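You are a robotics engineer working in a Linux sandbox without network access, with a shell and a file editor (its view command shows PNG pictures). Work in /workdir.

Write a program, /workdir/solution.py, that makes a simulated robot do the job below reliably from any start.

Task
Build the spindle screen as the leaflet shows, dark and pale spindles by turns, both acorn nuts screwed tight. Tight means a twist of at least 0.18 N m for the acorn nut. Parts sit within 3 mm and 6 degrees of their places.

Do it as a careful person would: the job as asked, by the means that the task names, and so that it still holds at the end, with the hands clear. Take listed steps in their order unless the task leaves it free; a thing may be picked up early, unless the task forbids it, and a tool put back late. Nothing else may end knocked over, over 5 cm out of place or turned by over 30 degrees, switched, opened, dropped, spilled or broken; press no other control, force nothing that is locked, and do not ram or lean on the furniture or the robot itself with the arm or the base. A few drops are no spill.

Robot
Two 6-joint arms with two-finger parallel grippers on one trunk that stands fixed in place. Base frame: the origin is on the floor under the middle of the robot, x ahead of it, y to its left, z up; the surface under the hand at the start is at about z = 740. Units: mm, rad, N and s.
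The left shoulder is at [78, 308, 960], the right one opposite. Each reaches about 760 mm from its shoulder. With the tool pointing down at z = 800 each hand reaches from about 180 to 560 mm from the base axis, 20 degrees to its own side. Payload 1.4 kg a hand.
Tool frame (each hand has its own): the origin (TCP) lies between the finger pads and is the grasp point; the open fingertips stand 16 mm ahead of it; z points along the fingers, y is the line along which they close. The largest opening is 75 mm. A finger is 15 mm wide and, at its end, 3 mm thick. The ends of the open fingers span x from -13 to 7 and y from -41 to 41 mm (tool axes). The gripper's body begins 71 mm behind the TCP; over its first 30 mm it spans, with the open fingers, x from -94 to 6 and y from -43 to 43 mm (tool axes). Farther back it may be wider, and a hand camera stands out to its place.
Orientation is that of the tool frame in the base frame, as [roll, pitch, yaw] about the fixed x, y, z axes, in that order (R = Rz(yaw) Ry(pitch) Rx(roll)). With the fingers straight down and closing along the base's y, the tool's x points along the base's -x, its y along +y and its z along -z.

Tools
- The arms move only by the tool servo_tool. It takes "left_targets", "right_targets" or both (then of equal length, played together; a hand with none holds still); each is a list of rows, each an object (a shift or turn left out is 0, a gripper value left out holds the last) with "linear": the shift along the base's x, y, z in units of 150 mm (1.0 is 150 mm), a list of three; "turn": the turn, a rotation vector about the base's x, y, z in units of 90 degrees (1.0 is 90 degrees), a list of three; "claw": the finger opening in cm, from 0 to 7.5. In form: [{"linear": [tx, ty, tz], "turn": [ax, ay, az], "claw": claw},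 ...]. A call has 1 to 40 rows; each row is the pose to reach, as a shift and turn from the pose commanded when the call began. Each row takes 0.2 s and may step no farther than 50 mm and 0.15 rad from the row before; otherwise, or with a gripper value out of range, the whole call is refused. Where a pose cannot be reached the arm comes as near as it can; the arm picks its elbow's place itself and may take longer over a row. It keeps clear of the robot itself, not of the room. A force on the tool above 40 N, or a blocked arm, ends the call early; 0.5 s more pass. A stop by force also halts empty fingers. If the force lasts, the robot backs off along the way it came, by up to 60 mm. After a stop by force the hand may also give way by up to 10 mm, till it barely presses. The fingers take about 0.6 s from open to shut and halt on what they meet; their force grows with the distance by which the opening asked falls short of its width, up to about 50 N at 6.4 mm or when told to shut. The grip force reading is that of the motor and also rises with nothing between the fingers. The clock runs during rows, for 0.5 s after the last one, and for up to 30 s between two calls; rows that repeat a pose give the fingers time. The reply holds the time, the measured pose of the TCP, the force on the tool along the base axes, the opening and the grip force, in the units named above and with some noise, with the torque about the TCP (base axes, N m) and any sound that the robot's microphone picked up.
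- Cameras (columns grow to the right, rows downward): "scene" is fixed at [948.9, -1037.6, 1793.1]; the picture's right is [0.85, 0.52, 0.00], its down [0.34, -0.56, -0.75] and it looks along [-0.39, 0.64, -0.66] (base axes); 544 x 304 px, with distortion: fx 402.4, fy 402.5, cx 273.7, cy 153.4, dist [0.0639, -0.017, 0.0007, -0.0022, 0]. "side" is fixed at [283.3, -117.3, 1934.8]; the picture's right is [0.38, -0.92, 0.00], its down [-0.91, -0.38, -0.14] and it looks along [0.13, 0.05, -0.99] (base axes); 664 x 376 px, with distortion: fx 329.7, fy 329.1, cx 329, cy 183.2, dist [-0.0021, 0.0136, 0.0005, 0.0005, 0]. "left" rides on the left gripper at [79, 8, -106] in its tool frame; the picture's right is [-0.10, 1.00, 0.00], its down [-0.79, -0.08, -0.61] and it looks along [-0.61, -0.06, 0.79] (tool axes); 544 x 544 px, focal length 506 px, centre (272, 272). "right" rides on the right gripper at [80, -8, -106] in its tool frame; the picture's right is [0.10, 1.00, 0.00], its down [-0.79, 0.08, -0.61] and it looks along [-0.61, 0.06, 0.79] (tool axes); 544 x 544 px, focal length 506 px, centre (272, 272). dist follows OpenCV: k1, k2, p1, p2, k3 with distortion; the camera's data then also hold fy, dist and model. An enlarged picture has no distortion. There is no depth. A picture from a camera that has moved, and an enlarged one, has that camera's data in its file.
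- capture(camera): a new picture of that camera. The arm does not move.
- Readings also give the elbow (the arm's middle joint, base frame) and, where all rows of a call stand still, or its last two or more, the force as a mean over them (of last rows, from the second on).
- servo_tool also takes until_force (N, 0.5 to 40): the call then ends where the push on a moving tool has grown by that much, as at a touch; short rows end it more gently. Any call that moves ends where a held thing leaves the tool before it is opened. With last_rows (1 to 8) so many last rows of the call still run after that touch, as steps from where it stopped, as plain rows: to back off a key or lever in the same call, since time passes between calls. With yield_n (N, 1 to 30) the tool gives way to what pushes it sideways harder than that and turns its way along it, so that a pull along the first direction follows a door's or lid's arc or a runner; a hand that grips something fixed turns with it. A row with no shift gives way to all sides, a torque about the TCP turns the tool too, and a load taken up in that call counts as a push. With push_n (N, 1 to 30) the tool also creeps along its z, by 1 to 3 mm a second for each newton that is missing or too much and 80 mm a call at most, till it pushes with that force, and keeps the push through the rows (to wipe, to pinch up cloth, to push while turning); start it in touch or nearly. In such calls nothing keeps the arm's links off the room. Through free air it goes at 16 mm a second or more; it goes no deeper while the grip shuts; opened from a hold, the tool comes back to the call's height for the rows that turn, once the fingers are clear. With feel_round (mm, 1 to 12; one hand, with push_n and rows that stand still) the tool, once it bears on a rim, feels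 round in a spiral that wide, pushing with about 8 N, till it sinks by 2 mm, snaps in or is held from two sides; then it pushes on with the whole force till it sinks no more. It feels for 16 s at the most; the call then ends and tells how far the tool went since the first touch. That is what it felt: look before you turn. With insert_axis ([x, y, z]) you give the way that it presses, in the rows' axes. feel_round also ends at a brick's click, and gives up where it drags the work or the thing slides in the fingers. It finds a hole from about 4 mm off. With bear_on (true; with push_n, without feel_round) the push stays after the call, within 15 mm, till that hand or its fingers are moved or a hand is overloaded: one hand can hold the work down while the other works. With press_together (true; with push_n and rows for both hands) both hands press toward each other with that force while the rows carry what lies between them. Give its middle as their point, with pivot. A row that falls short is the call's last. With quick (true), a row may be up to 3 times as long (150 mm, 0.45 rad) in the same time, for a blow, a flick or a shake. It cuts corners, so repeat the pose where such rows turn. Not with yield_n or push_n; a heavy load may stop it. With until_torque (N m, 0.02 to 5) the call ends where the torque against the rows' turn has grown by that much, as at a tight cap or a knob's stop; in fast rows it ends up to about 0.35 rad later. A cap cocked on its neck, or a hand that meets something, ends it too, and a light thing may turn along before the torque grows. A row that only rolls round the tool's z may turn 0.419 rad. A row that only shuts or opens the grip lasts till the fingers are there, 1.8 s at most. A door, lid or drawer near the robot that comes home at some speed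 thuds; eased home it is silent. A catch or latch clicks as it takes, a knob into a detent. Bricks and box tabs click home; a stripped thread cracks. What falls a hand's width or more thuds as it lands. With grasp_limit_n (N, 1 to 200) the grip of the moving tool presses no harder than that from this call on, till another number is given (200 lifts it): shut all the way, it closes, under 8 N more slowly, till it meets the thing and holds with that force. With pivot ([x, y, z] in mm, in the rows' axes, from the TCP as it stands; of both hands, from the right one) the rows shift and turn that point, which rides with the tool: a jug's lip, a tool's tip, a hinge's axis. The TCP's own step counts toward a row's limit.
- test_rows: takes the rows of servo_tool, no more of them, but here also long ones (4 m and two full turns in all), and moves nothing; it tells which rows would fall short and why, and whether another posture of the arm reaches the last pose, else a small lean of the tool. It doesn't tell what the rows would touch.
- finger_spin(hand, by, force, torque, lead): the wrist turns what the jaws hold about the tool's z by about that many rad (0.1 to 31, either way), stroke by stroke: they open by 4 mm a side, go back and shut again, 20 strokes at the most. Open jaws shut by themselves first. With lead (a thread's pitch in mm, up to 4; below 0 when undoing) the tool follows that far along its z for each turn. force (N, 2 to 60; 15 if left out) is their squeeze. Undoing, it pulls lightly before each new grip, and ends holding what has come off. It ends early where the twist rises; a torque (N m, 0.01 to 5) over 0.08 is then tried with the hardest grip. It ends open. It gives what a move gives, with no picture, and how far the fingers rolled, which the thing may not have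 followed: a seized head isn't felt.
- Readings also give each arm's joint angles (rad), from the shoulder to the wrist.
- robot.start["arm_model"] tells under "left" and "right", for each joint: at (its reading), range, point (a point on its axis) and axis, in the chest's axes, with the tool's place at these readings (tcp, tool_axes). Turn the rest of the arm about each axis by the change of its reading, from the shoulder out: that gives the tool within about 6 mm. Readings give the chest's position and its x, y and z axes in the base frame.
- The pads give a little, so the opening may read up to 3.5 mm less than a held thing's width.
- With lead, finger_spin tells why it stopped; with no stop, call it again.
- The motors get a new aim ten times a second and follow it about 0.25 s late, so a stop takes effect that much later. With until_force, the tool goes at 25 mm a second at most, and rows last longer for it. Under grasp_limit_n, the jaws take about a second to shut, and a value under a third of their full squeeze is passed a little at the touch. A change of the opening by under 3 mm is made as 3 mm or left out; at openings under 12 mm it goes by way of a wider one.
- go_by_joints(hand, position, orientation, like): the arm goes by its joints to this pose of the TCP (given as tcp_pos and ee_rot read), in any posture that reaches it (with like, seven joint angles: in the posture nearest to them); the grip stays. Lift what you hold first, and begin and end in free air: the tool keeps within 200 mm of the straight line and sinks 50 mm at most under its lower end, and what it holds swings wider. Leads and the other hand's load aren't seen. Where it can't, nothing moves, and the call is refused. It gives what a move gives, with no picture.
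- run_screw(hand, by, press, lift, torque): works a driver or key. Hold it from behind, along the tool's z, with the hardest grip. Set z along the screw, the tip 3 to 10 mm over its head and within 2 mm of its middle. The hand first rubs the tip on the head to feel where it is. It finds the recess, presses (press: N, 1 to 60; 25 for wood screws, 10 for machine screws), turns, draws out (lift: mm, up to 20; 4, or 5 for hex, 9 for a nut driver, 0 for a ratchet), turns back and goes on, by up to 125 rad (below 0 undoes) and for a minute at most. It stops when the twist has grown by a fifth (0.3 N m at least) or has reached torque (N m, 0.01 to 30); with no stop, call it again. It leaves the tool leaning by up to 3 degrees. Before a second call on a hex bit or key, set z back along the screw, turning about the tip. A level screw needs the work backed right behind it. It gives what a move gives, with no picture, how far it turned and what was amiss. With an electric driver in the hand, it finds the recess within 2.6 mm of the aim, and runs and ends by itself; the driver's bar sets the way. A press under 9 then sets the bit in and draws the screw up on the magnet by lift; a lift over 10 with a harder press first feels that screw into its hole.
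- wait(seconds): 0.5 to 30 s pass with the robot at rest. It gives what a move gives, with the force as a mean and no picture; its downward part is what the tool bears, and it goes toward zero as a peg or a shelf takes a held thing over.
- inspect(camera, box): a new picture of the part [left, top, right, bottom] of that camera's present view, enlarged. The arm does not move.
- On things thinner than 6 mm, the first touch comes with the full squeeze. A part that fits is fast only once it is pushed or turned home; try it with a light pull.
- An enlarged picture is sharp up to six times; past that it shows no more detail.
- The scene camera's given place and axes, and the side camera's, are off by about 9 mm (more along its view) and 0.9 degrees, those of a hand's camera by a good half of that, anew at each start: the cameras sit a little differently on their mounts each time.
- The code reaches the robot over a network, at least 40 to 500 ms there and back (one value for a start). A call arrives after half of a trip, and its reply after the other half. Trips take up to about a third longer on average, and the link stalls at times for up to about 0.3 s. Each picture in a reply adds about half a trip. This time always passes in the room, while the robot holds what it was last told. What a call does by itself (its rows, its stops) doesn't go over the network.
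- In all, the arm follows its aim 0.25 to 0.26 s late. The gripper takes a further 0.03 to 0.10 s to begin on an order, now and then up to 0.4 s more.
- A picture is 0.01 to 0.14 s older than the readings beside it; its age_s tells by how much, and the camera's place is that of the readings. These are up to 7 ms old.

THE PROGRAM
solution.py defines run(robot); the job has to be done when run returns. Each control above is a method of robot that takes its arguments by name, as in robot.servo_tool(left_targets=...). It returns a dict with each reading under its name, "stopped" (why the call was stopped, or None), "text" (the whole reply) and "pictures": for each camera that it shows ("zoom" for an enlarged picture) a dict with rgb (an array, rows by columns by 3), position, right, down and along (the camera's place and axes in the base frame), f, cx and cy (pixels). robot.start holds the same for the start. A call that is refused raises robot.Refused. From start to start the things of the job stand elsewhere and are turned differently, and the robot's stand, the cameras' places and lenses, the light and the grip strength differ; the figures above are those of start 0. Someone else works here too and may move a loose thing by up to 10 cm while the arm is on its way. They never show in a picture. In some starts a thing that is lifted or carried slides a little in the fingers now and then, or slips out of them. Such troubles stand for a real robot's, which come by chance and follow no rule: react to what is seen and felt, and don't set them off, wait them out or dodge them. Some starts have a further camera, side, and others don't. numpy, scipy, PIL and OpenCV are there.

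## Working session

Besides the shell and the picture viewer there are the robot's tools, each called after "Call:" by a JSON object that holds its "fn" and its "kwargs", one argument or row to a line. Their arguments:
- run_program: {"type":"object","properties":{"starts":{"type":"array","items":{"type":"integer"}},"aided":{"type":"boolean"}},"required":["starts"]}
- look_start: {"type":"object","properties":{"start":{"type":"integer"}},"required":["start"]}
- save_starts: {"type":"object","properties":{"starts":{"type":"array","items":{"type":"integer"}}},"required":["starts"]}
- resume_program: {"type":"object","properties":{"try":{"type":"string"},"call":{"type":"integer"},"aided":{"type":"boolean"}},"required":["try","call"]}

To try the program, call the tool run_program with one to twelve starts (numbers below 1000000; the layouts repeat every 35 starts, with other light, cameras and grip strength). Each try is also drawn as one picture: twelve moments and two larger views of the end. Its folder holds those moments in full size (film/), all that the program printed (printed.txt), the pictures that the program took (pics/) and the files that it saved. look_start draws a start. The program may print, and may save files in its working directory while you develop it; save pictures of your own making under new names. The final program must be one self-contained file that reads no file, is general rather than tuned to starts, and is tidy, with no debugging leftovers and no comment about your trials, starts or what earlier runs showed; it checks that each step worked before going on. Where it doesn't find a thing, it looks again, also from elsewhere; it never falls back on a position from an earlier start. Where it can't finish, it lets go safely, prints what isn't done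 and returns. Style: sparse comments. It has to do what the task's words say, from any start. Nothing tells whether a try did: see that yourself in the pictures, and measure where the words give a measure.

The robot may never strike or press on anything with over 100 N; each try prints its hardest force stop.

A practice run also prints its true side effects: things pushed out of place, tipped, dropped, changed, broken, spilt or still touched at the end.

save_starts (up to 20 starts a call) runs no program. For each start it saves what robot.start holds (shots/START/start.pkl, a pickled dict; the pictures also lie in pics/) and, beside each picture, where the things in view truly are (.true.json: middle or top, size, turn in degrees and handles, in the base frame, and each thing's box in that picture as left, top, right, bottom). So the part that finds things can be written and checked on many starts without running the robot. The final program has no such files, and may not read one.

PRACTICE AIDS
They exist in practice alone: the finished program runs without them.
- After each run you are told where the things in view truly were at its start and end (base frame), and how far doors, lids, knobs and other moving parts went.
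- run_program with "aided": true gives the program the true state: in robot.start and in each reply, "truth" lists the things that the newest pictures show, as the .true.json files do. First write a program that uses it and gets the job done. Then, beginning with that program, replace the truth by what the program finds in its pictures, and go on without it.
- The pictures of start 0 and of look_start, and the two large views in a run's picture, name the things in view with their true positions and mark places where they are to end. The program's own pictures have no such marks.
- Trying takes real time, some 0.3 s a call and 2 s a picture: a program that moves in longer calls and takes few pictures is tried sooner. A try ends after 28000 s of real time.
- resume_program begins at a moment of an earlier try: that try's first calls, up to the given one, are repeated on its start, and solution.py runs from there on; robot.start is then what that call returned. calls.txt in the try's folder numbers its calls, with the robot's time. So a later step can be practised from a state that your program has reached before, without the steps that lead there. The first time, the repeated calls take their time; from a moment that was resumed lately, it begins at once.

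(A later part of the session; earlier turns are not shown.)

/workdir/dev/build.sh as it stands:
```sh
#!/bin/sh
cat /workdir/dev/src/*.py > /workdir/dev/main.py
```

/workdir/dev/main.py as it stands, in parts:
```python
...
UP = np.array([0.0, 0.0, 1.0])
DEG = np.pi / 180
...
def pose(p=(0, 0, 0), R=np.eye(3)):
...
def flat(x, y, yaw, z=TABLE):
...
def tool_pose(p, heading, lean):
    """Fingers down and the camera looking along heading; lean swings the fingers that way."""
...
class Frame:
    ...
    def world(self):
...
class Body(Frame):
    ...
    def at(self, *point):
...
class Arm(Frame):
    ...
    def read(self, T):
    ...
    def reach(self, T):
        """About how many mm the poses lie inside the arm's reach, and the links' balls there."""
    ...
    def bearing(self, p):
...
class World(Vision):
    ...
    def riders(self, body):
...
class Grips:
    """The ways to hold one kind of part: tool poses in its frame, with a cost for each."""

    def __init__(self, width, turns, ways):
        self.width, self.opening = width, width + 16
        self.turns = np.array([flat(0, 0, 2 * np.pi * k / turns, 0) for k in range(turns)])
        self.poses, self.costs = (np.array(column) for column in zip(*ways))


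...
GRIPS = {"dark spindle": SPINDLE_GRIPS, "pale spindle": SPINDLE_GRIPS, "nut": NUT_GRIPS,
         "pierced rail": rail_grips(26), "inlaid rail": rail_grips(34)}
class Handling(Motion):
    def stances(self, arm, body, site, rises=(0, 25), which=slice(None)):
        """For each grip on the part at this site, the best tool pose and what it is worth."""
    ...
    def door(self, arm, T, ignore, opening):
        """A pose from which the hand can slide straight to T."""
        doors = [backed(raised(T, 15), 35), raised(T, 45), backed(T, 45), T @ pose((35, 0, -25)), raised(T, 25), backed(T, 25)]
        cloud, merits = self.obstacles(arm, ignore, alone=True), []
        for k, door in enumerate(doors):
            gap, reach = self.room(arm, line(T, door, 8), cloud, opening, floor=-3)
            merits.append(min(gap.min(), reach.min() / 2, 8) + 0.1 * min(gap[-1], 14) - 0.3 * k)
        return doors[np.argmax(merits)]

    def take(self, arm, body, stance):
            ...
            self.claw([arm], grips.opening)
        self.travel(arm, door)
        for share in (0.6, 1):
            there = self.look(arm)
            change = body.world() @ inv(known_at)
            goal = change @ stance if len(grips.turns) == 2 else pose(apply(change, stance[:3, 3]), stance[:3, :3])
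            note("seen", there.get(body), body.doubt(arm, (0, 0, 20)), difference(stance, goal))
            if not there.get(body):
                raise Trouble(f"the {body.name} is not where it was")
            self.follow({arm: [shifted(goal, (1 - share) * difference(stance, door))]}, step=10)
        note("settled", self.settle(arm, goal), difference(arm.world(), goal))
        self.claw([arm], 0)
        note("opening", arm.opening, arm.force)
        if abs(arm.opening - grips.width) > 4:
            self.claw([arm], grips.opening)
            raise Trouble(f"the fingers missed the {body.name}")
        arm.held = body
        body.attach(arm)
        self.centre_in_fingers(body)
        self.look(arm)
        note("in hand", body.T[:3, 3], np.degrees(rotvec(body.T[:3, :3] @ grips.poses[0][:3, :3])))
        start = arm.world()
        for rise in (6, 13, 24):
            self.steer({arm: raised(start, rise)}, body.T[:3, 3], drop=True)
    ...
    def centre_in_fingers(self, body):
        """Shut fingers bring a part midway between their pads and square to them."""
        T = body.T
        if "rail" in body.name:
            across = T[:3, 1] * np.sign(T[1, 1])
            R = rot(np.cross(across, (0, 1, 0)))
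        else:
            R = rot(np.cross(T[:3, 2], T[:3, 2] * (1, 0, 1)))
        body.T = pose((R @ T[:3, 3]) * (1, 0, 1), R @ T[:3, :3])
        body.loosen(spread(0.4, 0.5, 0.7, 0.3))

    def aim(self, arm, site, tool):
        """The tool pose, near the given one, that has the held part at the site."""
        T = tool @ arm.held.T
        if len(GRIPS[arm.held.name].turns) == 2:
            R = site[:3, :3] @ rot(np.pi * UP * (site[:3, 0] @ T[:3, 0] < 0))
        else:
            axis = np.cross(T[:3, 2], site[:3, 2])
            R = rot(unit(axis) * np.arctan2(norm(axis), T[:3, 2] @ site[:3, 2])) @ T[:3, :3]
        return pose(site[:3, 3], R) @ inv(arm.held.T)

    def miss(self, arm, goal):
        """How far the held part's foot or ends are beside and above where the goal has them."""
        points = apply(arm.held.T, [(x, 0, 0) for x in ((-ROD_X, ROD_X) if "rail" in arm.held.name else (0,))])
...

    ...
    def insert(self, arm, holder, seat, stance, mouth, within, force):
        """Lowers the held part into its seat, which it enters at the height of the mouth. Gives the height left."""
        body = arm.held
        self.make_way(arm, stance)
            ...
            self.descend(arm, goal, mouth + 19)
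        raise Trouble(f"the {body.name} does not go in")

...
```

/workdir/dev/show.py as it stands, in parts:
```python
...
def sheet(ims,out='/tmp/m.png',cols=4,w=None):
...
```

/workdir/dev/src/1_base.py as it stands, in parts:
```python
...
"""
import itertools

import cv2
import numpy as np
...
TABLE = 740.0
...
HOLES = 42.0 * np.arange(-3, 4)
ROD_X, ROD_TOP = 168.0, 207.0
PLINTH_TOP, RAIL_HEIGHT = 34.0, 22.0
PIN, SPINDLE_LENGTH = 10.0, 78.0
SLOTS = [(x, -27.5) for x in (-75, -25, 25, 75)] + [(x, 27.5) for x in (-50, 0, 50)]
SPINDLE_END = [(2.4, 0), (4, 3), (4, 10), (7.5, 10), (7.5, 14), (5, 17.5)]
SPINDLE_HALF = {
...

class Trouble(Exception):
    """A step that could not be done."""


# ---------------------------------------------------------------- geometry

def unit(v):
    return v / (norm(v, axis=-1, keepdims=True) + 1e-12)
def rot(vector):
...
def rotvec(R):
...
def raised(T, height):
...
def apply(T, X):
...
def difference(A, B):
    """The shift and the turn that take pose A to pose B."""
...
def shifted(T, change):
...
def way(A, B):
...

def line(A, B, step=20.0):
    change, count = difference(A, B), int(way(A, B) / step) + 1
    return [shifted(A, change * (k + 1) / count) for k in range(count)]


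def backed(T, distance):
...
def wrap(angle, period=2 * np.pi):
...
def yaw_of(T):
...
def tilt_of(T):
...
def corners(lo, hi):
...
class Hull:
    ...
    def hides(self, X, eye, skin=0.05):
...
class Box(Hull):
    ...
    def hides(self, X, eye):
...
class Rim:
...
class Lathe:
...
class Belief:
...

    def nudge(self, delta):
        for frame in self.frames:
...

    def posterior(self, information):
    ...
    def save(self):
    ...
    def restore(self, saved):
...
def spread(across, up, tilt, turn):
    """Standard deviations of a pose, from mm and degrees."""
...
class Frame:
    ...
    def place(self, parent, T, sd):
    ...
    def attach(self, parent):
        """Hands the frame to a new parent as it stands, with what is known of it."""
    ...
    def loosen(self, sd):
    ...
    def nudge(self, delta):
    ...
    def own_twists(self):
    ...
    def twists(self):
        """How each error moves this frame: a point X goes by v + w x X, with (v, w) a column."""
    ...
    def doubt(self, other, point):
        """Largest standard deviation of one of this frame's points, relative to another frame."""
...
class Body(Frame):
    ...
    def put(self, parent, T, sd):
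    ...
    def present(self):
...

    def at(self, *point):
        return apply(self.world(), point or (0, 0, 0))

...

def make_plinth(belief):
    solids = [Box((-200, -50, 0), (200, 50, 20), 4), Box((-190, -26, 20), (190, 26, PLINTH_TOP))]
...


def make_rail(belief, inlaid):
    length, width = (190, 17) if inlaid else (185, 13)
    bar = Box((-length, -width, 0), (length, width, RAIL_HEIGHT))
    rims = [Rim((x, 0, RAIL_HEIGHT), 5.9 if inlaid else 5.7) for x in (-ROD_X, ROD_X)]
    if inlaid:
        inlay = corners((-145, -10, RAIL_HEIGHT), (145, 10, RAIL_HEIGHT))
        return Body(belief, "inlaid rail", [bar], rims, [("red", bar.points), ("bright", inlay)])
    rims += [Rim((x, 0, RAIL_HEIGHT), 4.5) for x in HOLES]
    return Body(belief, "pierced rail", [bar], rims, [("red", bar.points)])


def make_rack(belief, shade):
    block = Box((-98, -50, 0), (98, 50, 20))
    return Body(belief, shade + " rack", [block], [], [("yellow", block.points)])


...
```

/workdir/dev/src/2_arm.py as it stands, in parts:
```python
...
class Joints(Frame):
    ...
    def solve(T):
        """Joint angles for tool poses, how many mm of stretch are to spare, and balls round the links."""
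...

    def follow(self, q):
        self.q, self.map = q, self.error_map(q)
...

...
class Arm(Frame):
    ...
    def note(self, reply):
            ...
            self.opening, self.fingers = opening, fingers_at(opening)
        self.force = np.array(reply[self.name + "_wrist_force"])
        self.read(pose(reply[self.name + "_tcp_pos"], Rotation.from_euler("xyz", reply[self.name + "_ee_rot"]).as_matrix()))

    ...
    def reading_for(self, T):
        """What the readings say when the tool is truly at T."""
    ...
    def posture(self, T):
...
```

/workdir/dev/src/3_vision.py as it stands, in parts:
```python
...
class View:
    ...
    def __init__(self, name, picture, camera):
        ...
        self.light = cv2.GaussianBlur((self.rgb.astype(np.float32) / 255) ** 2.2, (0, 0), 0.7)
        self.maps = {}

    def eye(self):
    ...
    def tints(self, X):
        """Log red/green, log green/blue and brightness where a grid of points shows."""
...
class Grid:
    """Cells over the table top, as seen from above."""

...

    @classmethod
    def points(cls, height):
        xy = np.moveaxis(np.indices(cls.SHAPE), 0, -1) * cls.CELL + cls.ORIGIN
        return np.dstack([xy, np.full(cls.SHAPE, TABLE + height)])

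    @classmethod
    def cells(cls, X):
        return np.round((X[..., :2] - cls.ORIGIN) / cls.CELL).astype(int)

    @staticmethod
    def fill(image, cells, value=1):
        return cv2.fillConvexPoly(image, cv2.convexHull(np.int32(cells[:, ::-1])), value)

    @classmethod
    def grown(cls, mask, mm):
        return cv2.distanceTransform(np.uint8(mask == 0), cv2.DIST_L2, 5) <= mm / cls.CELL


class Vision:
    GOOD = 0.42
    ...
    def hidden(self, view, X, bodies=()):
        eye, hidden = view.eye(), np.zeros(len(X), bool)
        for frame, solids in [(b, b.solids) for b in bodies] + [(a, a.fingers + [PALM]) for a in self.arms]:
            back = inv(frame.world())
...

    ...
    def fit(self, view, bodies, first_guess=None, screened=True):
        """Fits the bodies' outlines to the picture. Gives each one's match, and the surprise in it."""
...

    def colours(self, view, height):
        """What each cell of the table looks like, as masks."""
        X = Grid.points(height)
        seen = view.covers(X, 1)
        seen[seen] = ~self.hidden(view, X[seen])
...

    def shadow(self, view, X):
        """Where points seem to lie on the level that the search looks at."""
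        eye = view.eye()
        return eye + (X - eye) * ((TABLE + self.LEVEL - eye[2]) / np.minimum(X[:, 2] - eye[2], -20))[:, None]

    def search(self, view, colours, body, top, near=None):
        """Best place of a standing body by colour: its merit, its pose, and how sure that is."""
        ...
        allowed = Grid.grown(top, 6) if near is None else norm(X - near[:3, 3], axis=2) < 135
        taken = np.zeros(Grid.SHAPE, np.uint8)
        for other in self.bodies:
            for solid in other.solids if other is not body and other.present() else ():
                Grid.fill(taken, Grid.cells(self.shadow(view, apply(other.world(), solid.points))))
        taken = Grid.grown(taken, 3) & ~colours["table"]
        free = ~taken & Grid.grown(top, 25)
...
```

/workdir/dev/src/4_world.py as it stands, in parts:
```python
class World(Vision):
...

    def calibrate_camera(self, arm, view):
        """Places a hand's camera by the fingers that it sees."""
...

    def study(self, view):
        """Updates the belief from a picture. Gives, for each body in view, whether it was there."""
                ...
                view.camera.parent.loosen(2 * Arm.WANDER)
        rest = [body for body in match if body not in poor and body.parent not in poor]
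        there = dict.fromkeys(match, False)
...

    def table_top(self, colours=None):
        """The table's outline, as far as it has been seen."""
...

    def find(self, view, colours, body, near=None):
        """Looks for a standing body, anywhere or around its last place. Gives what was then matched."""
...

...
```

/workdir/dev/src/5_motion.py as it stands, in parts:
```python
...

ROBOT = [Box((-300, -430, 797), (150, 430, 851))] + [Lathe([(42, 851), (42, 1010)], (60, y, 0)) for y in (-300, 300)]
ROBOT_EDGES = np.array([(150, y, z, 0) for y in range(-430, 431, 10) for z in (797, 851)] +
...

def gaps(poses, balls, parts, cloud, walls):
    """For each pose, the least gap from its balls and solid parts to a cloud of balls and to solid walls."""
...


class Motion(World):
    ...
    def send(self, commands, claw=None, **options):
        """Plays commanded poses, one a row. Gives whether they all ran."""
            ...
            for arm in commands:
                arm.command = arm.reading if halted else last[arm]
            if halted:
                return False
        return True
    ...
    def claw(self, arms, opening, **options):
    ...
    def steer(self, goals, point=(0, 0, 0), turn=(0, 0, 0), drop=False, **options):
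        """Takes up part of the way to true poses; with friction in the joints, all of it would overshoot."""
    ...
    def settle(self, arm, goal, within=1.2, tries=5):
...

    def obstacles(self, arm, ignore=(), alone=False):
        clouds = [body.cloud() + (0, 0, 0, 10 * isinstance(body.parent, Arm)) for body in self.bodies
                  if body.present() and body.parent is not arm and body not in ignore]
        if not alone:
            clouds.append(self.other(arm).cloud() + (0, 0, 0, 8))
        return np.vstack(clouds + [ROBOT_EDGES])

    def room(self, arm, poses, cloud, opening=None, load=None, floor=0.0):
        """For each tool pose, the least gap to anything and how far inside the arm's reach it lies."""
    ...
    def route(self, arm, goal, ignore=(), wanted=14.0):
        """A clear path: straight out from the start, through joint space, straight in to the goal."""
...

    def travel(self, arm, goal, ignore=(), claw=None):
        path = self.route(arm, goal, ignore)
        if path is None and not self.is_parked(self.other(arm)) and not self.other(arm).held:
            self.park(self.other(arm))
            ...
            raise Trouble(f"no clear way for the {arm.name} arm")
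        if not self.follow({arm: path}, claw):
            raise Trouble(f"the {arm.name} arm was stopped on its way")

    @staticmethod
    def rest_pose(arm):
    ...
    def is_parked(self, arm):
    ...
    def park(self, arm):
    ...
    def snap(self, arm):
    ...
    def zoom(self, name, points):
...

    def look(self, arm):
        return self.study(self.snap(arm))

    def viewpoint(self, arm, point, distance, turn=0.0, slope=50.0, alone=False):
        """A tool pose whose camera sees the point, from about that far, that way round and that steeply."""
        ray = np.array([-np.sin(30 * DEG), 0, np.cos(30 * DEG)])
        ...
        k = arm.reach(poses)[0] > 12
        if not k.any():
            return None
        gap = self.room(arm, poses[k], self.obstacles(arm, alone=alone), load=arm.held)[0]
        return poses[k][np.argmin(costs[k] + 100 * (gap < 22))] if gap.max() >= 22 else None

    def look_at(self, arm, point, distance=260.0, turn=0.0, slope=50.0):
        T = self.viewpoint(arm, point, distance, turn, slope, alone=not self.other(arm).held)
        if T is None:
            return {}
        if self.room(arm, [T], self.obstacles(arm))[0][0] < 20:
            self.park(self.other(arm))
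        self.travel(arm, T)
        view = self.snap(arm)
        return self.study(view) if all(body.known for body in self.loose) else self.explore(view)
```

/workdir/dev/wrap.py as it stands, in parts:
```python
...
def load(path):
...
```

View /tmp/m.png

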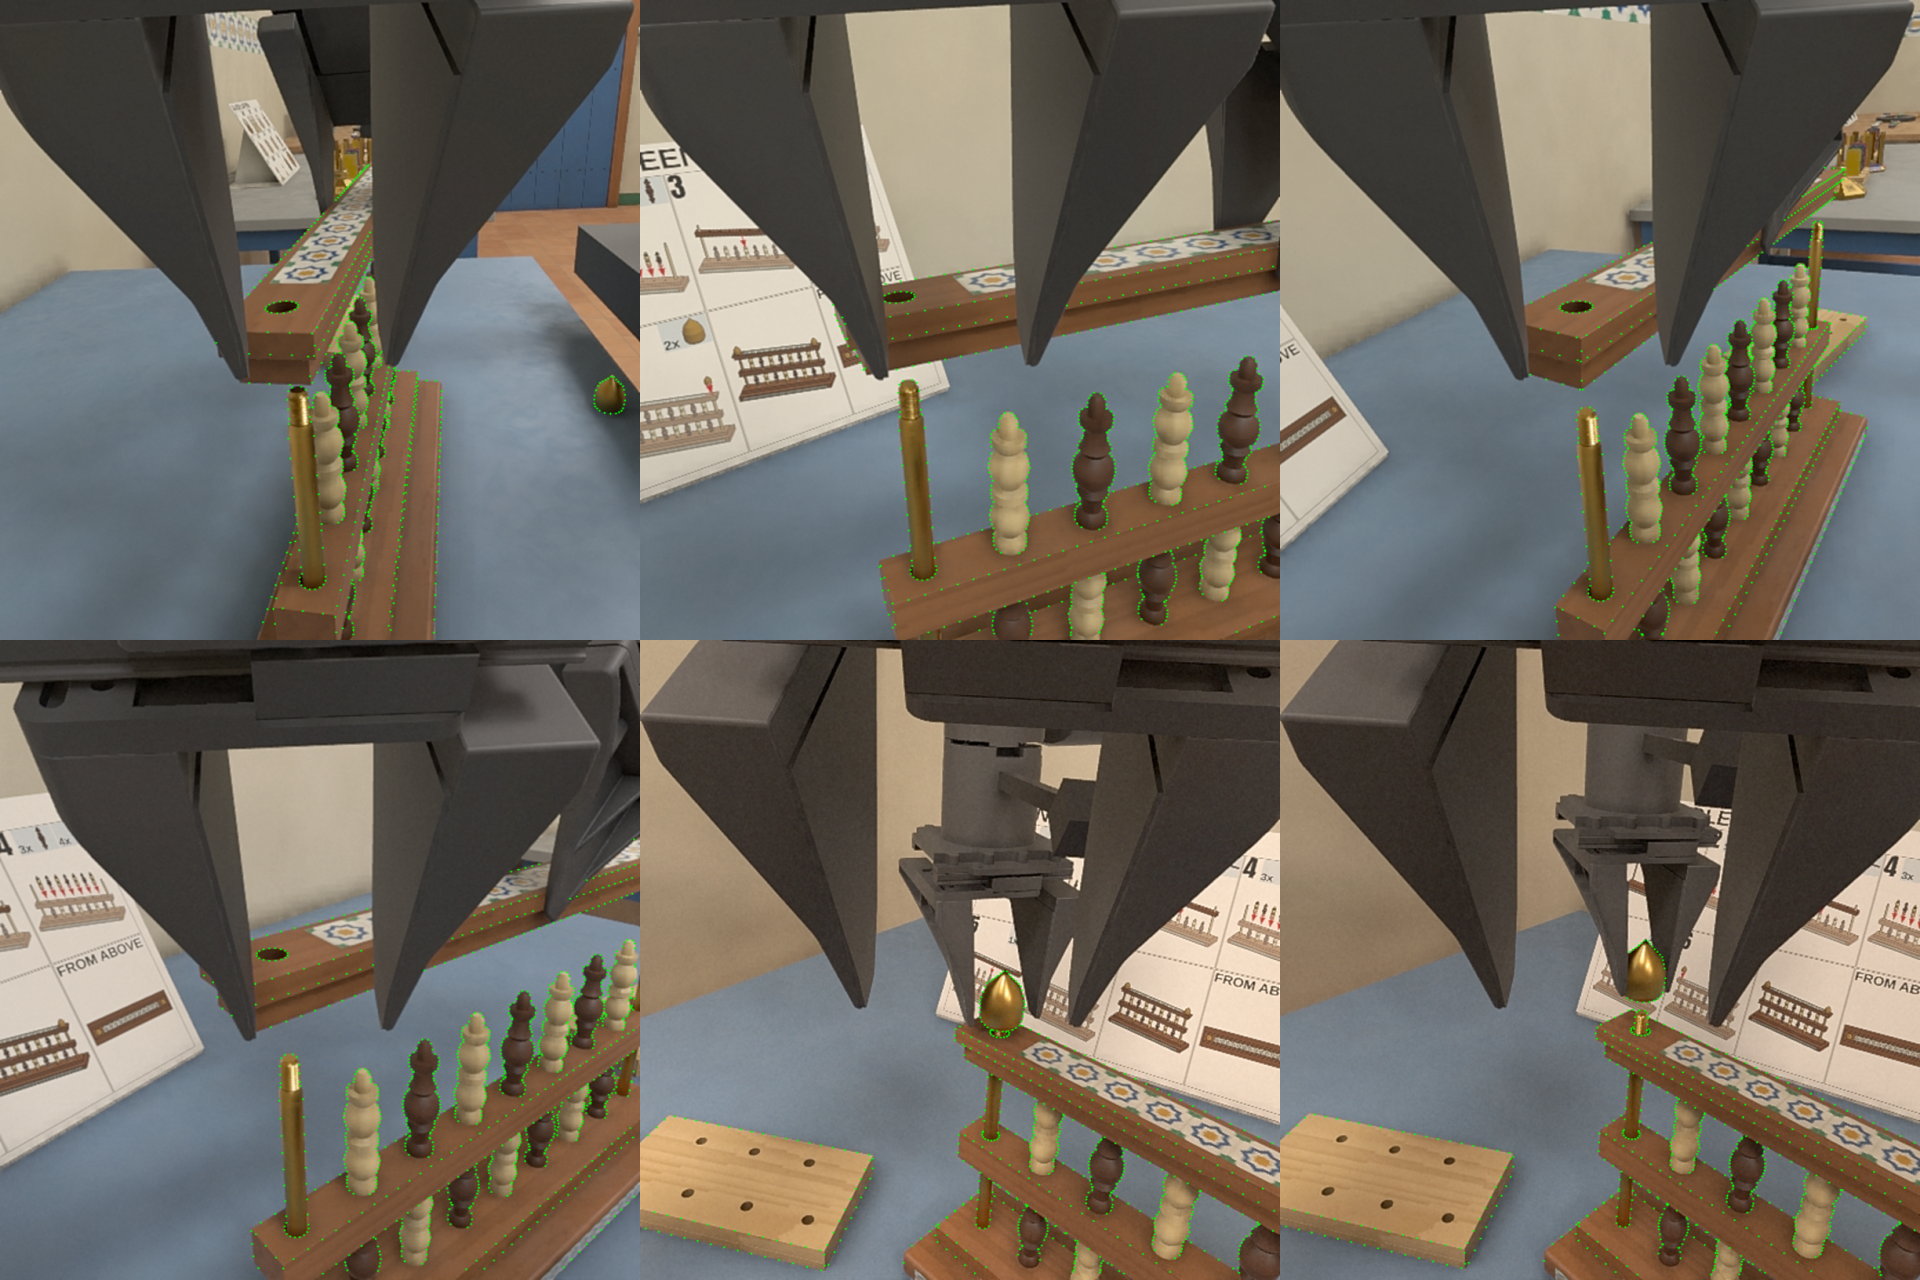

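```bash
cd /workdir
python - <<'E'
import re
p='dev/src/1_base.py'; s=open(p).read()
a=s.index('def make_rail'); b=s.index('def make_rack')
s=s[:a]+'''def make_rail(belief, inlaid):
    rims = [Rim((x, 0, RAIL_HEIGHT), 5.9 if inlaid else 5.7) for x in (-ROD_X, ROD_X)]
    if inlaid:
        bar, slab = Box((-185, -13, 0), (185, 13, 13)), Box((-190, -17, 13), (190, 17, RAIL_HEIGHT))
        inlay = corners((-145, -10, RAIL_HEIGHT), (145, 10, RAIL_HEIGHT))
        return Body(belief, "inlaid rail", [slab, bar], rims,
                    [("red", np.vstack([bar.points, slab.points])), ("bright", inlay)])
    bar = Box((-185, -13, 0), (185, 13, RAIL_HEIGHT))
    rims += [Rim((x, 0, RAIL_HEIGHT), 4.5) for x in HOLES]
    return Body(belief, "pierced rail", [bar], rims, [("red", bar.points)])


'''+s[b:]
open(p,'w').write(s)
E
sh dev/build.sh; cat /tmp/t10.py | head -50; python - <<'E'
import pickle
for f in ('lay0','lay1'):
    d=pickle.load(open('/tmp/%s.pkl'%f,'rb')); print(type(d), len(d)); k=list(d)[0] if isinstance(d,dict) else 0; print(k,d[k])
E
```

```text
import sys; sys.path.insert(0,'/workdir/dev')
from wrap import *
for r in('012_start6','012_start26'):
    w,_=load('/workdir/runs/%s/ov/009.pkl'%r); w.__class__=Builder
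    for k in range(7):
        t=time.time(); sh='pale' if k%2 else 'dark'
        worth,arm,sp,src,tg=w.plan(w.riders(w.racks[sh]),w.plinth.world()@pose((HOLES[k],0,24)),(0,30))
        print(k,'%.1fs'%(time.time()-t),round(worth,1),arm and (arm.name,tg[:3,3],np.degrees(np.arcsin(-tg[2,0])).round(),np.degrees(arm.posture(tg)),np.degrees(arm.posture(src))))
    for rail,level in((w.pierced,92),(w.inlaid,172)):
      if rail.known:
        worth,arm,sp,src,tg=w.plan([rail],w.plinth.world()@pose(level*UP),(0,(207-level)/2,227-level)); print(rail.name,worth,arm and (arm.name,(inv(rail.world())@src)[:3,2:].T,np.degrees(arm.posture(tg))))
    for x in(-168,168):
        worth,arm,sp,src,tg=w.plan(w.nuts,w.plinth.world()@pose((x,0,207)),(0,16),slice(3,4)); print('nut',worth,arm and (arm.name,np.degrees(arm.posture(src)),np.degrees(arm.posture(tg))))
<class 'dict'> 18
0 {'edge': np.float64(250.36947753338558), 'nuts': [array([385.63687143, 141.80423552]), array([ 313.98262688, -339.59437968])], 'bare': array([[ 247.45347809, -232.05715479,  739.99228103],
       [ 247.44513095, -229.05716641,  739.99222333],
       [ 247.43678381, -226.05717802,  739.99216564],
       ...,
       [ 909.61619727,   69.78640272,  740.00342038],
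       [ 909.60785013,   72.7863911 ,  740.00336268],
       [ 909.59950298,   75.78637949,  740.00330499]], shape=(75146, 3))}
<class 'dict'> 17
1 {'edge': np.float64(201.36694410267847), 'nuts': [array([268.64345793, 172.80869244])], 'bare': array([[ 205.17539188, -577.77191569,  740.00463213],
       [ 205.14205786, -574.77210088,  740.00469389],
       [ 205.10872383, -571.77228608,  740.00475565],
       ...,
       [ 889.86577278,  173.88231476,  739.99223523],
       [ 889.83243876,  176.88212957,  739.99229699],
       [ 889.79910473,  179.88194437,  739.99235875]], shape=(81083, 3))}
```

```bash
cd /workdir; cat > /tmp/t11.py <<'E'
import sys; sys.path.insert(0,'/workdir/dev')
from wrap import *
w,_=pickle.load(open('/workdir/runs/017_start41/ck_row2.pkl','rb'))
for b in w.nuts+[w.inlaid]+list(w.racks.values()): b.known=False
M.GRIPS['inlaid rail']=Grips(34,2,[(pose((x,0,21))@tool_pose((0,0,0),0,l*DEG),0) for x in(-63,-42,-21,0,21,42,63) for l in range(-20,51,10)])
for a in w.arms:
    a.base.T=a.foot; a.joints.errors=DEG*np.array([0,0,0,0,0,0,.04,.1,.4,.5])
sp=w.riders(w.pierced); byk={int(round(s.T[0,3]/42))+3:s for s in sp}
for x in (420,450,470,490,510):
  for y in (0,50,100,150):
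    w.plinth.T=flat(x,y,np.pi/2); out=[]
    for k,arm in ((6,1),(1,0),(0,0)):
        s=byk[k]; site=s.world() if k else w.plinth.world()@pose((-126,0,24))
        for b in byk.values(): b.known=k>0
        w.pierced.known=k>0
        wo,ps=w.stances(w.arms[arm],s,site,(0,30)); g=np.flatnonzero(wo>3)
        out.append('%4.1f/%s'%(wo.max(),sorted(set(np.degrees(np.arccos(-ps[g][:,2,2])).round().astype(int).tolist()))[:1]))
    for b in byk.values(): b.known=True
    w.pierced.known=True
    r=[]
    for arm in w.arms:
        wo,ps=w.stances(arm,w.inlaid,w.plinth.world()@pose(172*UP),(0,17,55)); wo=wo.reshape(7,-1); r.append(np.round([wo[3].max(),wo[1:6].max(),wo.max()],1))
    n=[]
    for arm,rx in zip(w.arms,(168,-168)):
        p=w.plinth.at(rx,0,222); b=arm.bearing(p); best=[]
        for lean in (10,20,30,40):
            best.append(int((arm.reach(np.array([tool_pose(p,b+h*DEG,lean*DEG) for h in range(-120,121,5)]))[0]>12).sum()*5))
        n.append(best)
    print(x,y,out,np.max(r,0),n)
E
python /tmp/t11.py
```

```text
420 0 [' 9.9/[30]', '10.0/[20]', ' 8.0/[60]'] [9.4 9.5 9.5] [[235, 205, 185, 175], [235, 205, 185, 175]]
420 50 [' 9.7/[40]', '10.0/[10]', ' 8.0/[60]'] [9.5 9.5 9.5] [[235, 215, 195, 185], [235, 195, 185, 175]]
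420 100 [' 6.0/[50]', ' 9.9/[0]', ' 8.0/[0]'] [9.2 9.5 9.5] [[235, 215, 195, 185], [185, 175, 175, 165]]
420 150 ['-0.2/[]', ' 9.9/[0]', ' 8.1/[0]'] [9.2 9.2 9.5] [[235, 215, 195, 185], [0, 155, 155, 165]]
450 0 [' 9.9/[40]', ' 9.8/[30]', ' 8.0/[60]'] [9.4 9.4 9.4] [[225, 185, 175, 175], [215, 185, 175, 175]]
450 50 [' 9.7/[50]', ' 9.9/[20]', ' 8.0/[60]'] [9.3 9.4 9.4] [[235, 195, 185, 175], [185, 175, 175, 165]]
450 100 [' 2.1/[]', ' 9.9/[10]', ' 8.1/[60]'] [9.2 9.3 9.4] [[235, 205, 185, 175], [50, 155, 165, 165]]
450 150 ['-0.6/[]', ' 9.9/[0]', ' 8.1/[0]'] [9.1 9.2 9.5] [[235, 205, 185, 175], [0, 105, 145, 155]]
470 0 [' 9.7/[40]', ' 9.8/[30]', ' 8.0/[60]'] [6.5 9.4 9.4] [[185, 175, 175, 165], [185, 175, 175, 165]]
470 50 [' 9.7/[50]', ' 9.9/[30]', ' 8.0/[60]'] [9.3 9.3 9.3] [[205, 185, 175, 175], [125, 155, 165, 165]]
470 100 ['-0.2/[]', ' 9.9/[10]', ' 8.1/[60]'] [9.2 9.2 9.4] [[225, 185, 175, 175], [0, 135, 155, 155]]
470 150 ['-1.3/[]', ' 9.9/[10]', ' 8.1/[60]'] [9.1 9.2 9.2] [[225, 185, 175, 175], [0, 15, 115, 135]]
490 0 [' 9.7/[50]', ' 9.8/[40]', ' 8.0/[60]'] [1.2 5.3 9.2] [[125, 155, 165, 165], [125, 155, 165, 165]]
490 50 [' 8.7/[60]', ' 9.8/[30]', ' 8.1/[60]'] [5.6 9.3 9.3] [[165, 165, 165, 165], [0, 145, 155, 155]]
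490 100 ['-0.2/[]', ' 9.9/[20]', ' 8.1/[60]'] [8.5 9.2 9.2] [[185, 175, 175, 165], [0, 75, 135, 145]]
490 150 ['-5.3/[]', ' 9.9/[0]', ' 8.1/[60]'] [9.1 9.1 9.1] [[185, 175, 175, 165], [0, 0, 95, 125]]
510 0 [' 9.8/[50]', ' 9.8/[40]', ' 8.0/[60]'] [-0.5  0.8  7.1] [[0, 135, 155, 155], [0, 135, 155, 155]]
510 50 [' 6.4/[60]', ' 9.8/[40]', ' 8.1/[60]'] [0.  4.2 7.9] [[0, 155, 155, 165], [0, 85, 135, 145]]
510 100 ['-0.8/[]', ' 9.9/[20]', ' 8.1/[60]'] [2.8 6.9 6.9] [[115, 155, 165, 165], [0, 0, 105, 135]]
510 150 ['-9.3/[]', ' 9.9/[10]', ' 8.1/[60]'] [3.9 7.9 7.9] [[125, 155, 165, 165], [0, 0, 65, 115]]
```

```bash
cd /workdir
sed -n '/\[470 773s\] stands/,/CHECKPOINT row2/p' runs/017_start6/log.txt | cut -c1-140; python - <<'E'
import sys,cv2; sys.path.insert(0,'dev')
from show import sheet
L=[('017_start6',n) for n in (99,103,104,105)]+[('017_start17',116),('017_start17',59),('017_start6',58),('017_start6',10)]
sheet([cv2.imread('runs/%s/ov/%03d.jpg'%l)[...,::-1] for l in L],cols=4,w=450)
E
```

```text
[470 773s] stands True [-0.4  0.1 -0. ] 0.30
[470 773s] PLAN 5 dark 9.70 left 19.87
[473 783s]   pic 100 left study 0.1s jump 0.9 0.2 n 2 bad []
[473 783s] seen True 0.34 [ 0.4 -0.3 -0. ] [0. 0. 0.]
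[475 785s]   pic 101 left study 0.1s jump 0.4 0.1 n 2 bad []
[475 785s] seen True 0.30 [ 0.5 -0.3 -0. ] [0. 0. 0.]
[477 787s] settled 0.57 [-0.1  0.3  0.5] [-0.2  0.1 -0.1]
[478 788s] opening 15.40 [ 0.7 -0.1  0.5]
[479 788s]   pic 102 left study 0.3s jump 0.3 0.1 n 2 bad []
[479 788s] in hand [15.1 -0.1 40.9] [-6.3 42.7 77. ]
[482 792s] lifted [ 0.1 -0.6 23.1] [ 0.1 -0.6 -0.1] [ 1.1 -0.1 -3.3] 15.40
[485 801s]   pic 103 left study 0.6s jump 0.8 0.1 n 9 bad ['plinth', 'pierced rail', 'dark spindle', 'pale spindle', 'pale spindle']
[485 801s] in hand [-0.  0.  0.] [-0.1 -0.   0. ] doubt 0.35
[486 802s]    down 23.00 0.97 [22.6] [-0.9  0.9  1.9]
[487 803s]    down 18.00 0.52 [17.6] [-1.1 -0.1  2.6]
[488 803s]   pic 104 left study 0.7s jump 0.3 0.0 n 10 bad ['plinth', 'pierced rail', 'dark spindle', 'dark spindle', 'pale spindle', 'pale 
[489 805s]    down 13.00 1.14 [13.1] [-1.   1.3  2.2]
[490 806s]    push 1.04 [9.2] [-1.1 -1.   1.7]
[491 807s]    push 1.02 [6.8] [-0.6 -0.6  1.4]
[492 808s]    push 0.91 [4.7] [ 0.4 -0.8  1.8]
[493 809s]    push 1.36 [0.3] [-1.  -0.6  2.2]
[494 810s]    push 1.45 [-1.6] [ 0.  -1.8 11.4]
[494 810s] seated -1.56
[498 814s]   pic 105 left study 1.2s jump 1.1 0.1 n 11 bad ['plinth', 'pierced rail', 'dark spindle', 'dark spindle', 'dark spindle', 'pale 
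[498 814s] stands True [ 0.4 -0.   0. ] 0.39
[498 814s] CHECKPOINT row2 498
```

View /tmp/m.png

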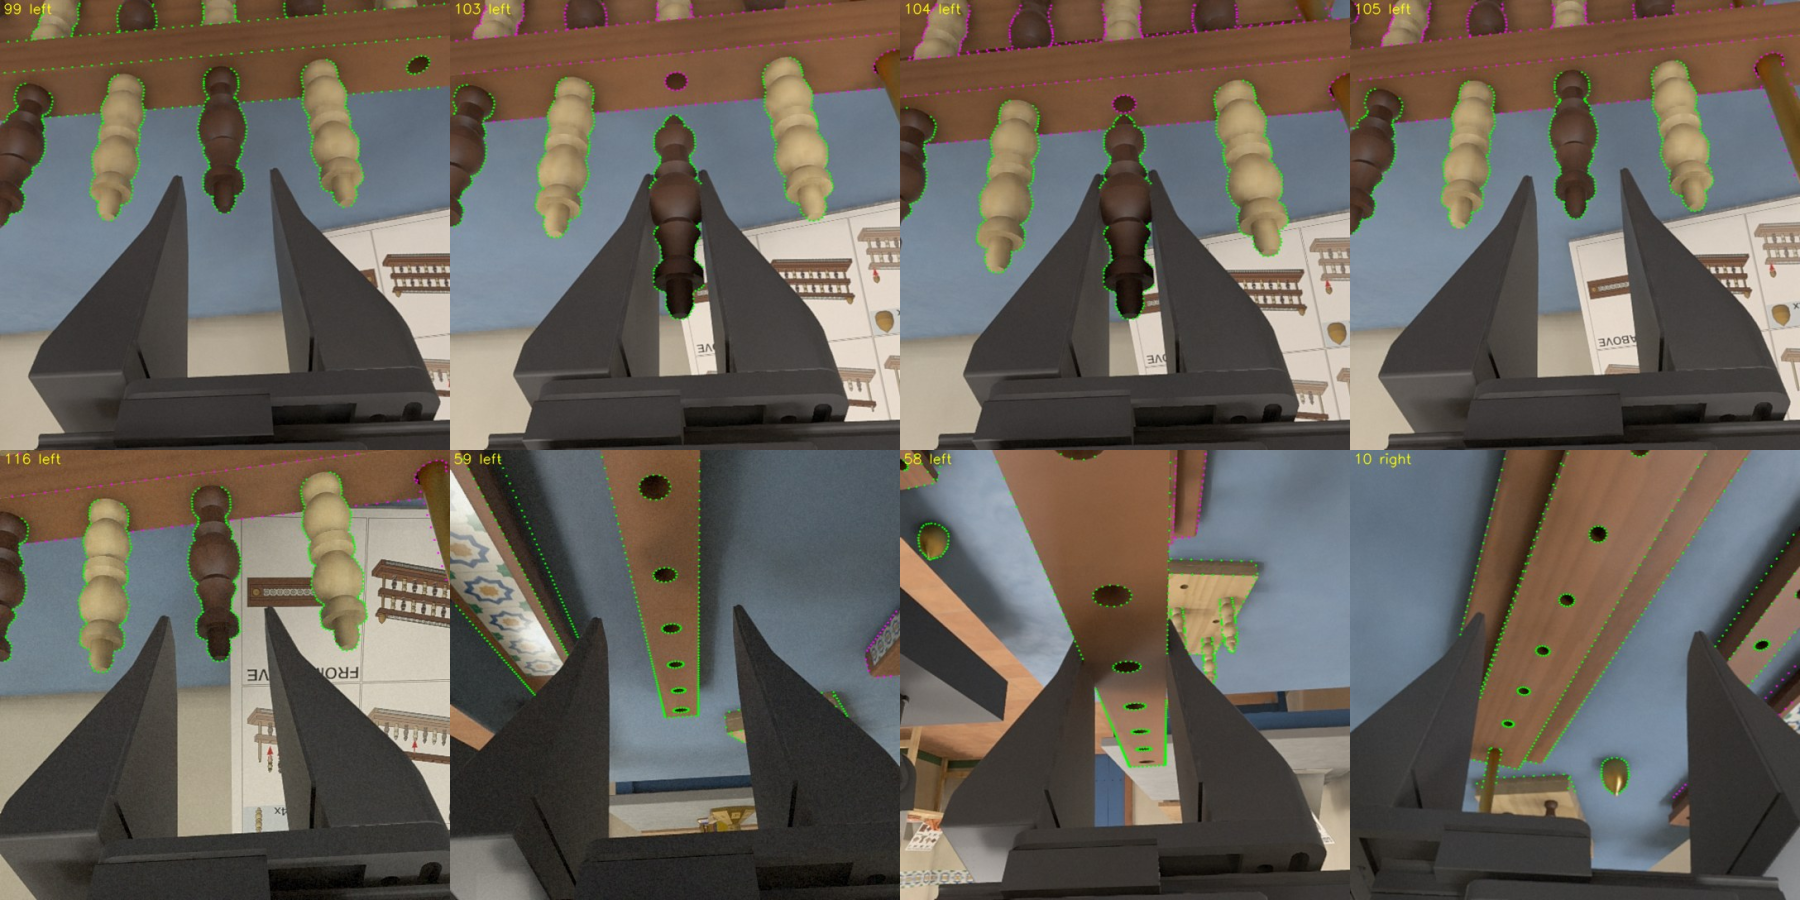

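```bash
cd /workdir; cp -r dev/src /tmp/src_v1; python - <<'E'
p='dev/src/1_base.py'; s=open(p).read()
s=s.replace('''class Trouble(Exception):
    """A step that could not be done."""
''','''class Trouble(Exception):
    """A step that could not be done, and the part that should be looked at again."""

    def __init__(self, message, suspect=None):
        super().__init__(message)
        self.suspect = suspect
''')
s=s.replace('''    def at(self, *point):''','''    def root(self):
        return self.parent.root() if isinstance(self.parent, Body) else self

    def at(self, *point):''')
s=s.replace('''def make_plinth(belief):''','''# The robot's platform and shoulders.
ROBOT = [Box((-300, -430, 797), (150, 430, 851))] + [Lathe([(42, 851), (42, 1010)], (60, y, 0)) for y in (-300, 300)]
ROBOT_EDGES = np.array([(150, y, z, 0) for y in range(-430, 431, 10) for z in (797, 851)] +
                       [(x, y, z, 0) for x in range(0, 150, 10) for y in (-430, 430) for z in (797, 851)] +
                       [(60, y, z, 42) for y in (-300, 300) for z in range(860, 1000, 20)], float)


def make_plinth(belief):''')
s=s.replace('''PLINTH_TOP, RAIL_HEIGHT = 34.0, 22.0
''','''PLINTH_TOP, RAIL_HEIGHT = 34.0, 22.0
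LOWER_LEVEL, UPPER_LEVEL = 92.0, 172.0
THREAD_START, PITCH, NUT_HOME = 201.0, 1.25, UPPER_LEVEL + RAIL_HEIGHT
''')
open(p,'w').write(s)

p='dev/src/3_vision.py'; s=open(p).read()
s=s.replace('''        eye, hidden = view.eye(), np.zeros(len(X), bool)
''','''        eye = view.eye()
        hidden = ROBOT[0].hides(X, eye)
''')
s=s.replace('''    @classmethod
    def grown(cls, mask, mm):
        return cv2.distanceTransform(np.uint8(mask == 0), cv2.DIST_L2, 5) <= mm / cls.CELL
''','''    @classmethod
    def cover(cls, shapes):
        mask = np.zeros(cls.SHAPE, np.uint8)
        for points in shapes:
            cls.fill(mask, cls.cells(points))
        return mask > 0

    @classmethod
    def distance(cls, mask):
        return cls.CELL * cv2.distanceTransform(np.uint8(mask == 0), cv2.DIST_L2, 5)

    @classmethod
    def grown(cls, mask, mm):
        return cls.distance(mask) <= mm

    @classmethod
    def read(cls, image, X):
        return image[tuple(np.moveaxis(np.clip(cls.cells(X), 0, np.subtract(cls.SHAPE, 1)), -1, 0))]
''')
s=s.replace('''        taken = np.zeros(Grid.SHAPE, np.uint8)
        for other in self.bodies:
            for solid in other.solids if other is not body and other.present() else ():
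                Grid.fill(taken, Grid.cells(self.shadow(view, apply(other.world(), solid.points))))
''','''        taken = Grid.cover(self.shadow(view, apply(other.world(), solid.points))
                           for other in self.bodies if other is not body and other.present() for solid in other.solids)
''')
open(p,'w').write(s)

p='dev/src/4_world.py'; s=open(p).read()
s=s.replace('''    def calibrate_camera(self''','''    def family(self, body):
        return [body] + [kin for rider in self.riders(body) for kin in self.family(rider)]

    def pooled(self, match, body):
        """The match of a body together with all that stands on it, and how many points that rests on."""
        rows = np.array([match[kin] for kin in self.family(body) if kin in match] + [(0, 1e-6)])
        return np.average(rows[:, 0], weights=np.minimum(rows[:, 1], 60)), rows[:, 1].sum()

    def calibrate_camera(self''')
a=s.index("        rest = [body for body in match if body not in poor"); b=s.index("    def table_top")
s=s[:a]+'''        gone = [body for body in self.loose + self.spindles if body.parent is None and body.known
                and self.pooled(match, body)[0] < self.GOOD and self.pooled(match, body)[1] > 1]
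        rest = [body for body in match if body not in poor and body.root() not in gone]
        there = dict.fromkeys(match, False)
        there.update(self.verdicts(self.fit(view, rest)[0]))
        for body in gone:
            if self.pooled(match, body)[1] >= 12:
                there.update(self.refit(view, body, spread(4, 0, 0, 1.2)) or self.find(view, body, body.T))
        for body in poor:
            if body.parent is None:
                there[body] |= body not in gone
            elif not there[body] and (body.root() not in gone or there.get(body.root())):
                there.update(self.refit(view, body, spread(4, 5, 8, 3) if body.parent in self.arms else spread(0.3, 3, 2, 0)))
        for rack in self.racks.values():
            seen = [there[spindle] for spindle in self.riders(rack) if spindle in there]
            if there.get(rack) and len(seen) > 2 and np.mean(seen) < 0.5:
                there.update(self.find(view, rack, rack.T))
        return there

    def verdicts(self, match):
        return {body: merit >= self.GOOD for body, (merit, _) in match.items()}

    def refit(self, view, body, sd):
        saved = self.belief.save()
        body.loosen(sd)
        match = self.fit(view, self.family(body))[0]
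        if self.pooled(match, body)[0] >= self.GOOD + 0.15:
            return {**self.verdicts(match), body: True}
        self.belief.restore(saved)
        return {}

'''+s[b:]
a=s.index("    def find(self"); 
s=s[:a]+'''    def find(self, view, body, near=None):
        """Looks for a standing body, anywhere or around its last place. Gives what was then matched."""
        saved, best = self.belief.save(), (self.GOOD + 0.08, None, {})
        body.known = False
        colours = self.colours(view)
        merit, T, sd = self.search(view, colours, body, self.table_top(colours), near)
        is_rack = body in self.racks.values()
        if is_rack and merit > 0.6 and near is None and all(len(self.riders(rack)) == 7 for rack in self.racks.values()):
            body = self.racks[self.shade_at(view, colours, T)]
        if merit > (0.6 if near is None else 0.45) and sd[0] < 15 and not body.known:
            for turn in (0, np.pi) if is_rack or self.riders(body) else (0,):
                self.belief.restore(saved)
                body.put(None, T @ flat(0, 0, turn, 0), self.STANDING)
                B = np.linalg.solve(body.own_twists(), body.twists() - view.camera.twists())[[0, 1, 5]]
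                start = self.belief.posterior(B.T / sd ** 2 @ B)
                match = self.fit(view, self.family(body), start)[0]
                if body in match and match[body][0] >= self.GOOD:
                    worth = 0.5 * match[body][0] + 0.5 * np.mean([m for m, _ in match.values()])
                    worth += 0.03 * np.cos(yaw_of(body.T) - yaw_of(saved[1][self.belief.frames.index(body)]["T"]))
                    if worth > best[0]:
                        best = worth, self.belief.save(), self.verdicts(match)
        self.belief.restore(best[1] or saved)
        return best[2]

    def shade_at(self, view, colours, T):
        """A rack with dark spindles shows patches of dark brown."""
        cells = Grid.cover([apply(T, corners((-95, -47, 0), (95, 47, 0)))])
        level = view.tints(Grid.points(self.LEVEL))[2]
        dark = colours["red"] & (level < 0.6 * np.median(level[cells & colours["yellow"]]))
        return "dark" if dark[cells].mean() > 0.05 else "pale"

    def explore(self, view):
        """Studies a picture, and searches all of it for the parts that are still missing."""
        there = self.study(view)
        for body in self.loose + list(self.racks.values()):
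            if not body.known:
                there.update(self.find(view, body))
        self.bare |= self.colours(view)["table"]
        return there
'''
open(p,'w').write(s)

p='dev/src/3_vision.py'; s=open(p).read()
s=s.replace('''    def colours(self, view, height):
        """What each cell of the table looks like, as masks."""
        X = Grid.points(height)
''','''    def colours(self, view):
        """What each cell of the table looks like, as masks."""
        if view.colours is None or way(view.colours[0], view.camera.world()) > 2:
            view.colours = view.camera.world(), self.classify(view)
        return view.colours[1]

    def classify(self, view):
        X = Grid.points(self.LEVEL)
''')
s=s.replace("        self.maps = {}\n","        self.maps, self.colours = {}, None\n")
open(p,'w').write(s)

p='dev/src/5_motion.py'; s=open(p).read()
a=s.index("ROBOT = ["); b=s.index("def gaps")
s=s[:a]+s[b:]
s=s.replace('''                arm.command = arm.reading if halted else last[arm]
            if halted:''','''                arm.command = arm.reading if halted else last[arm]
            self.check_holds()
            if halted:''')
a=s.index("    def follow("); b=s.index("    def nudge(")
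s=s[:a]+'''    def check_holds(self):
        for arm in self.arms:
            if arm.held and arm.opening < 4:
                body, arm.held = arm.held, None
                self.forget(body)
                raise Trouble(f"the {body.name} slipped out of the fingers")

    def forget(self, body):
        body.place(None, body.world(), np.zeros(6))
        body.known = False

    def follow(self, paths, claw=None, step=22.0, free=True, **options):
        """Takes tools through true poses, in step. In free air, notes how far they rest from their commands."""
        commands = {arm: [arm.command] for arm in paths}
        for stage in zip(*paths.values()):
            goals = {arm: shifted(arm.reading_for(T), arm.lag) for arm, T in zip(paths, stage)}
            count = int(max(way(commands[arm][-1], T) for arm, T in goals.items()) / step) + 1
            for arm, T in goals.items():
                commands[arm] += between(commands[arm][-1], T, count)
        done = self.send({arm: poses[claw is None:] + poses[-1:] for arm, poses in commands.items()}, claw, **options)
        for arm in paths if done and free else ():
            arm.lag = difference(arm.reading, arm.command)
        return done

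'''+s[b:]
s=s.replace('''    def obstacles(self, arm, ignore=(), alone=False):
        clouds = [body.cloud() + (0, 0, 0, 10 * isinstance(body.parent, Arm)) for body in self.bodies
                  if body.present() and body.parent is not arm and body not in ignore]
''','''    def obstacles(self, arm, ignore=(), alone=False):
        clouds = [body.cloud() + (0, 0, 0, 10 * isinstance(body.parent, Arm)) for body in self.bodies
                  if body.present() and body.parent is not arm and body not in ignore]
        for body, height in [(self.plinth, ROD_TOP)] + [(rack, 90) for rack in self.racks.values()]:
            if not body.known:
                clouds.append(np.array([(x, y, TABLE + height - 25, 25) for x in range(330, 700, 30) for y in range(-570, 571, 30)]))
''')
s=s.replace('''    def travel(self, arm, goal, ignore=(), claw=None):
        path = self.route(arm, goal, ignore)
''','''    def travel(self, arm, goal, ignore=(), opening=None):
        """Goes to a pose. The fingers narrow before the way, and widen after it."""
        if opening is not None and opening < arm.opening - 3:
            self.claw([arm], opening)
        path = self.route(arm, goal, ignore)
''')
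s=s.replace('''        if not self.follow({arm: path}, claw):
            raise Trouble(f"the {arm.name} arm was stopped on its way")
''','''        if not self.follow({arm: path}):
            raise Trouble(f"the {arm.name} arm was stopped on its way")
        if opening is not None and opening > arm.opening + 3:
            self.claw([arm], opening)
''')
a=s.index("    def look(self, arm)"); b=s.index("    def viewpoint")
s=s[:a]+'''    def look(self, arm):
        view = self.snap(arm)
        return self.study(view) if all(body.known for body in self.bodies) else self.explore(view)

'''+s[b:]
s=s.replace('''        gap = self.room(arm, poses[k], self.obstacles(arm, alone=alone), load=arm.held)[0]
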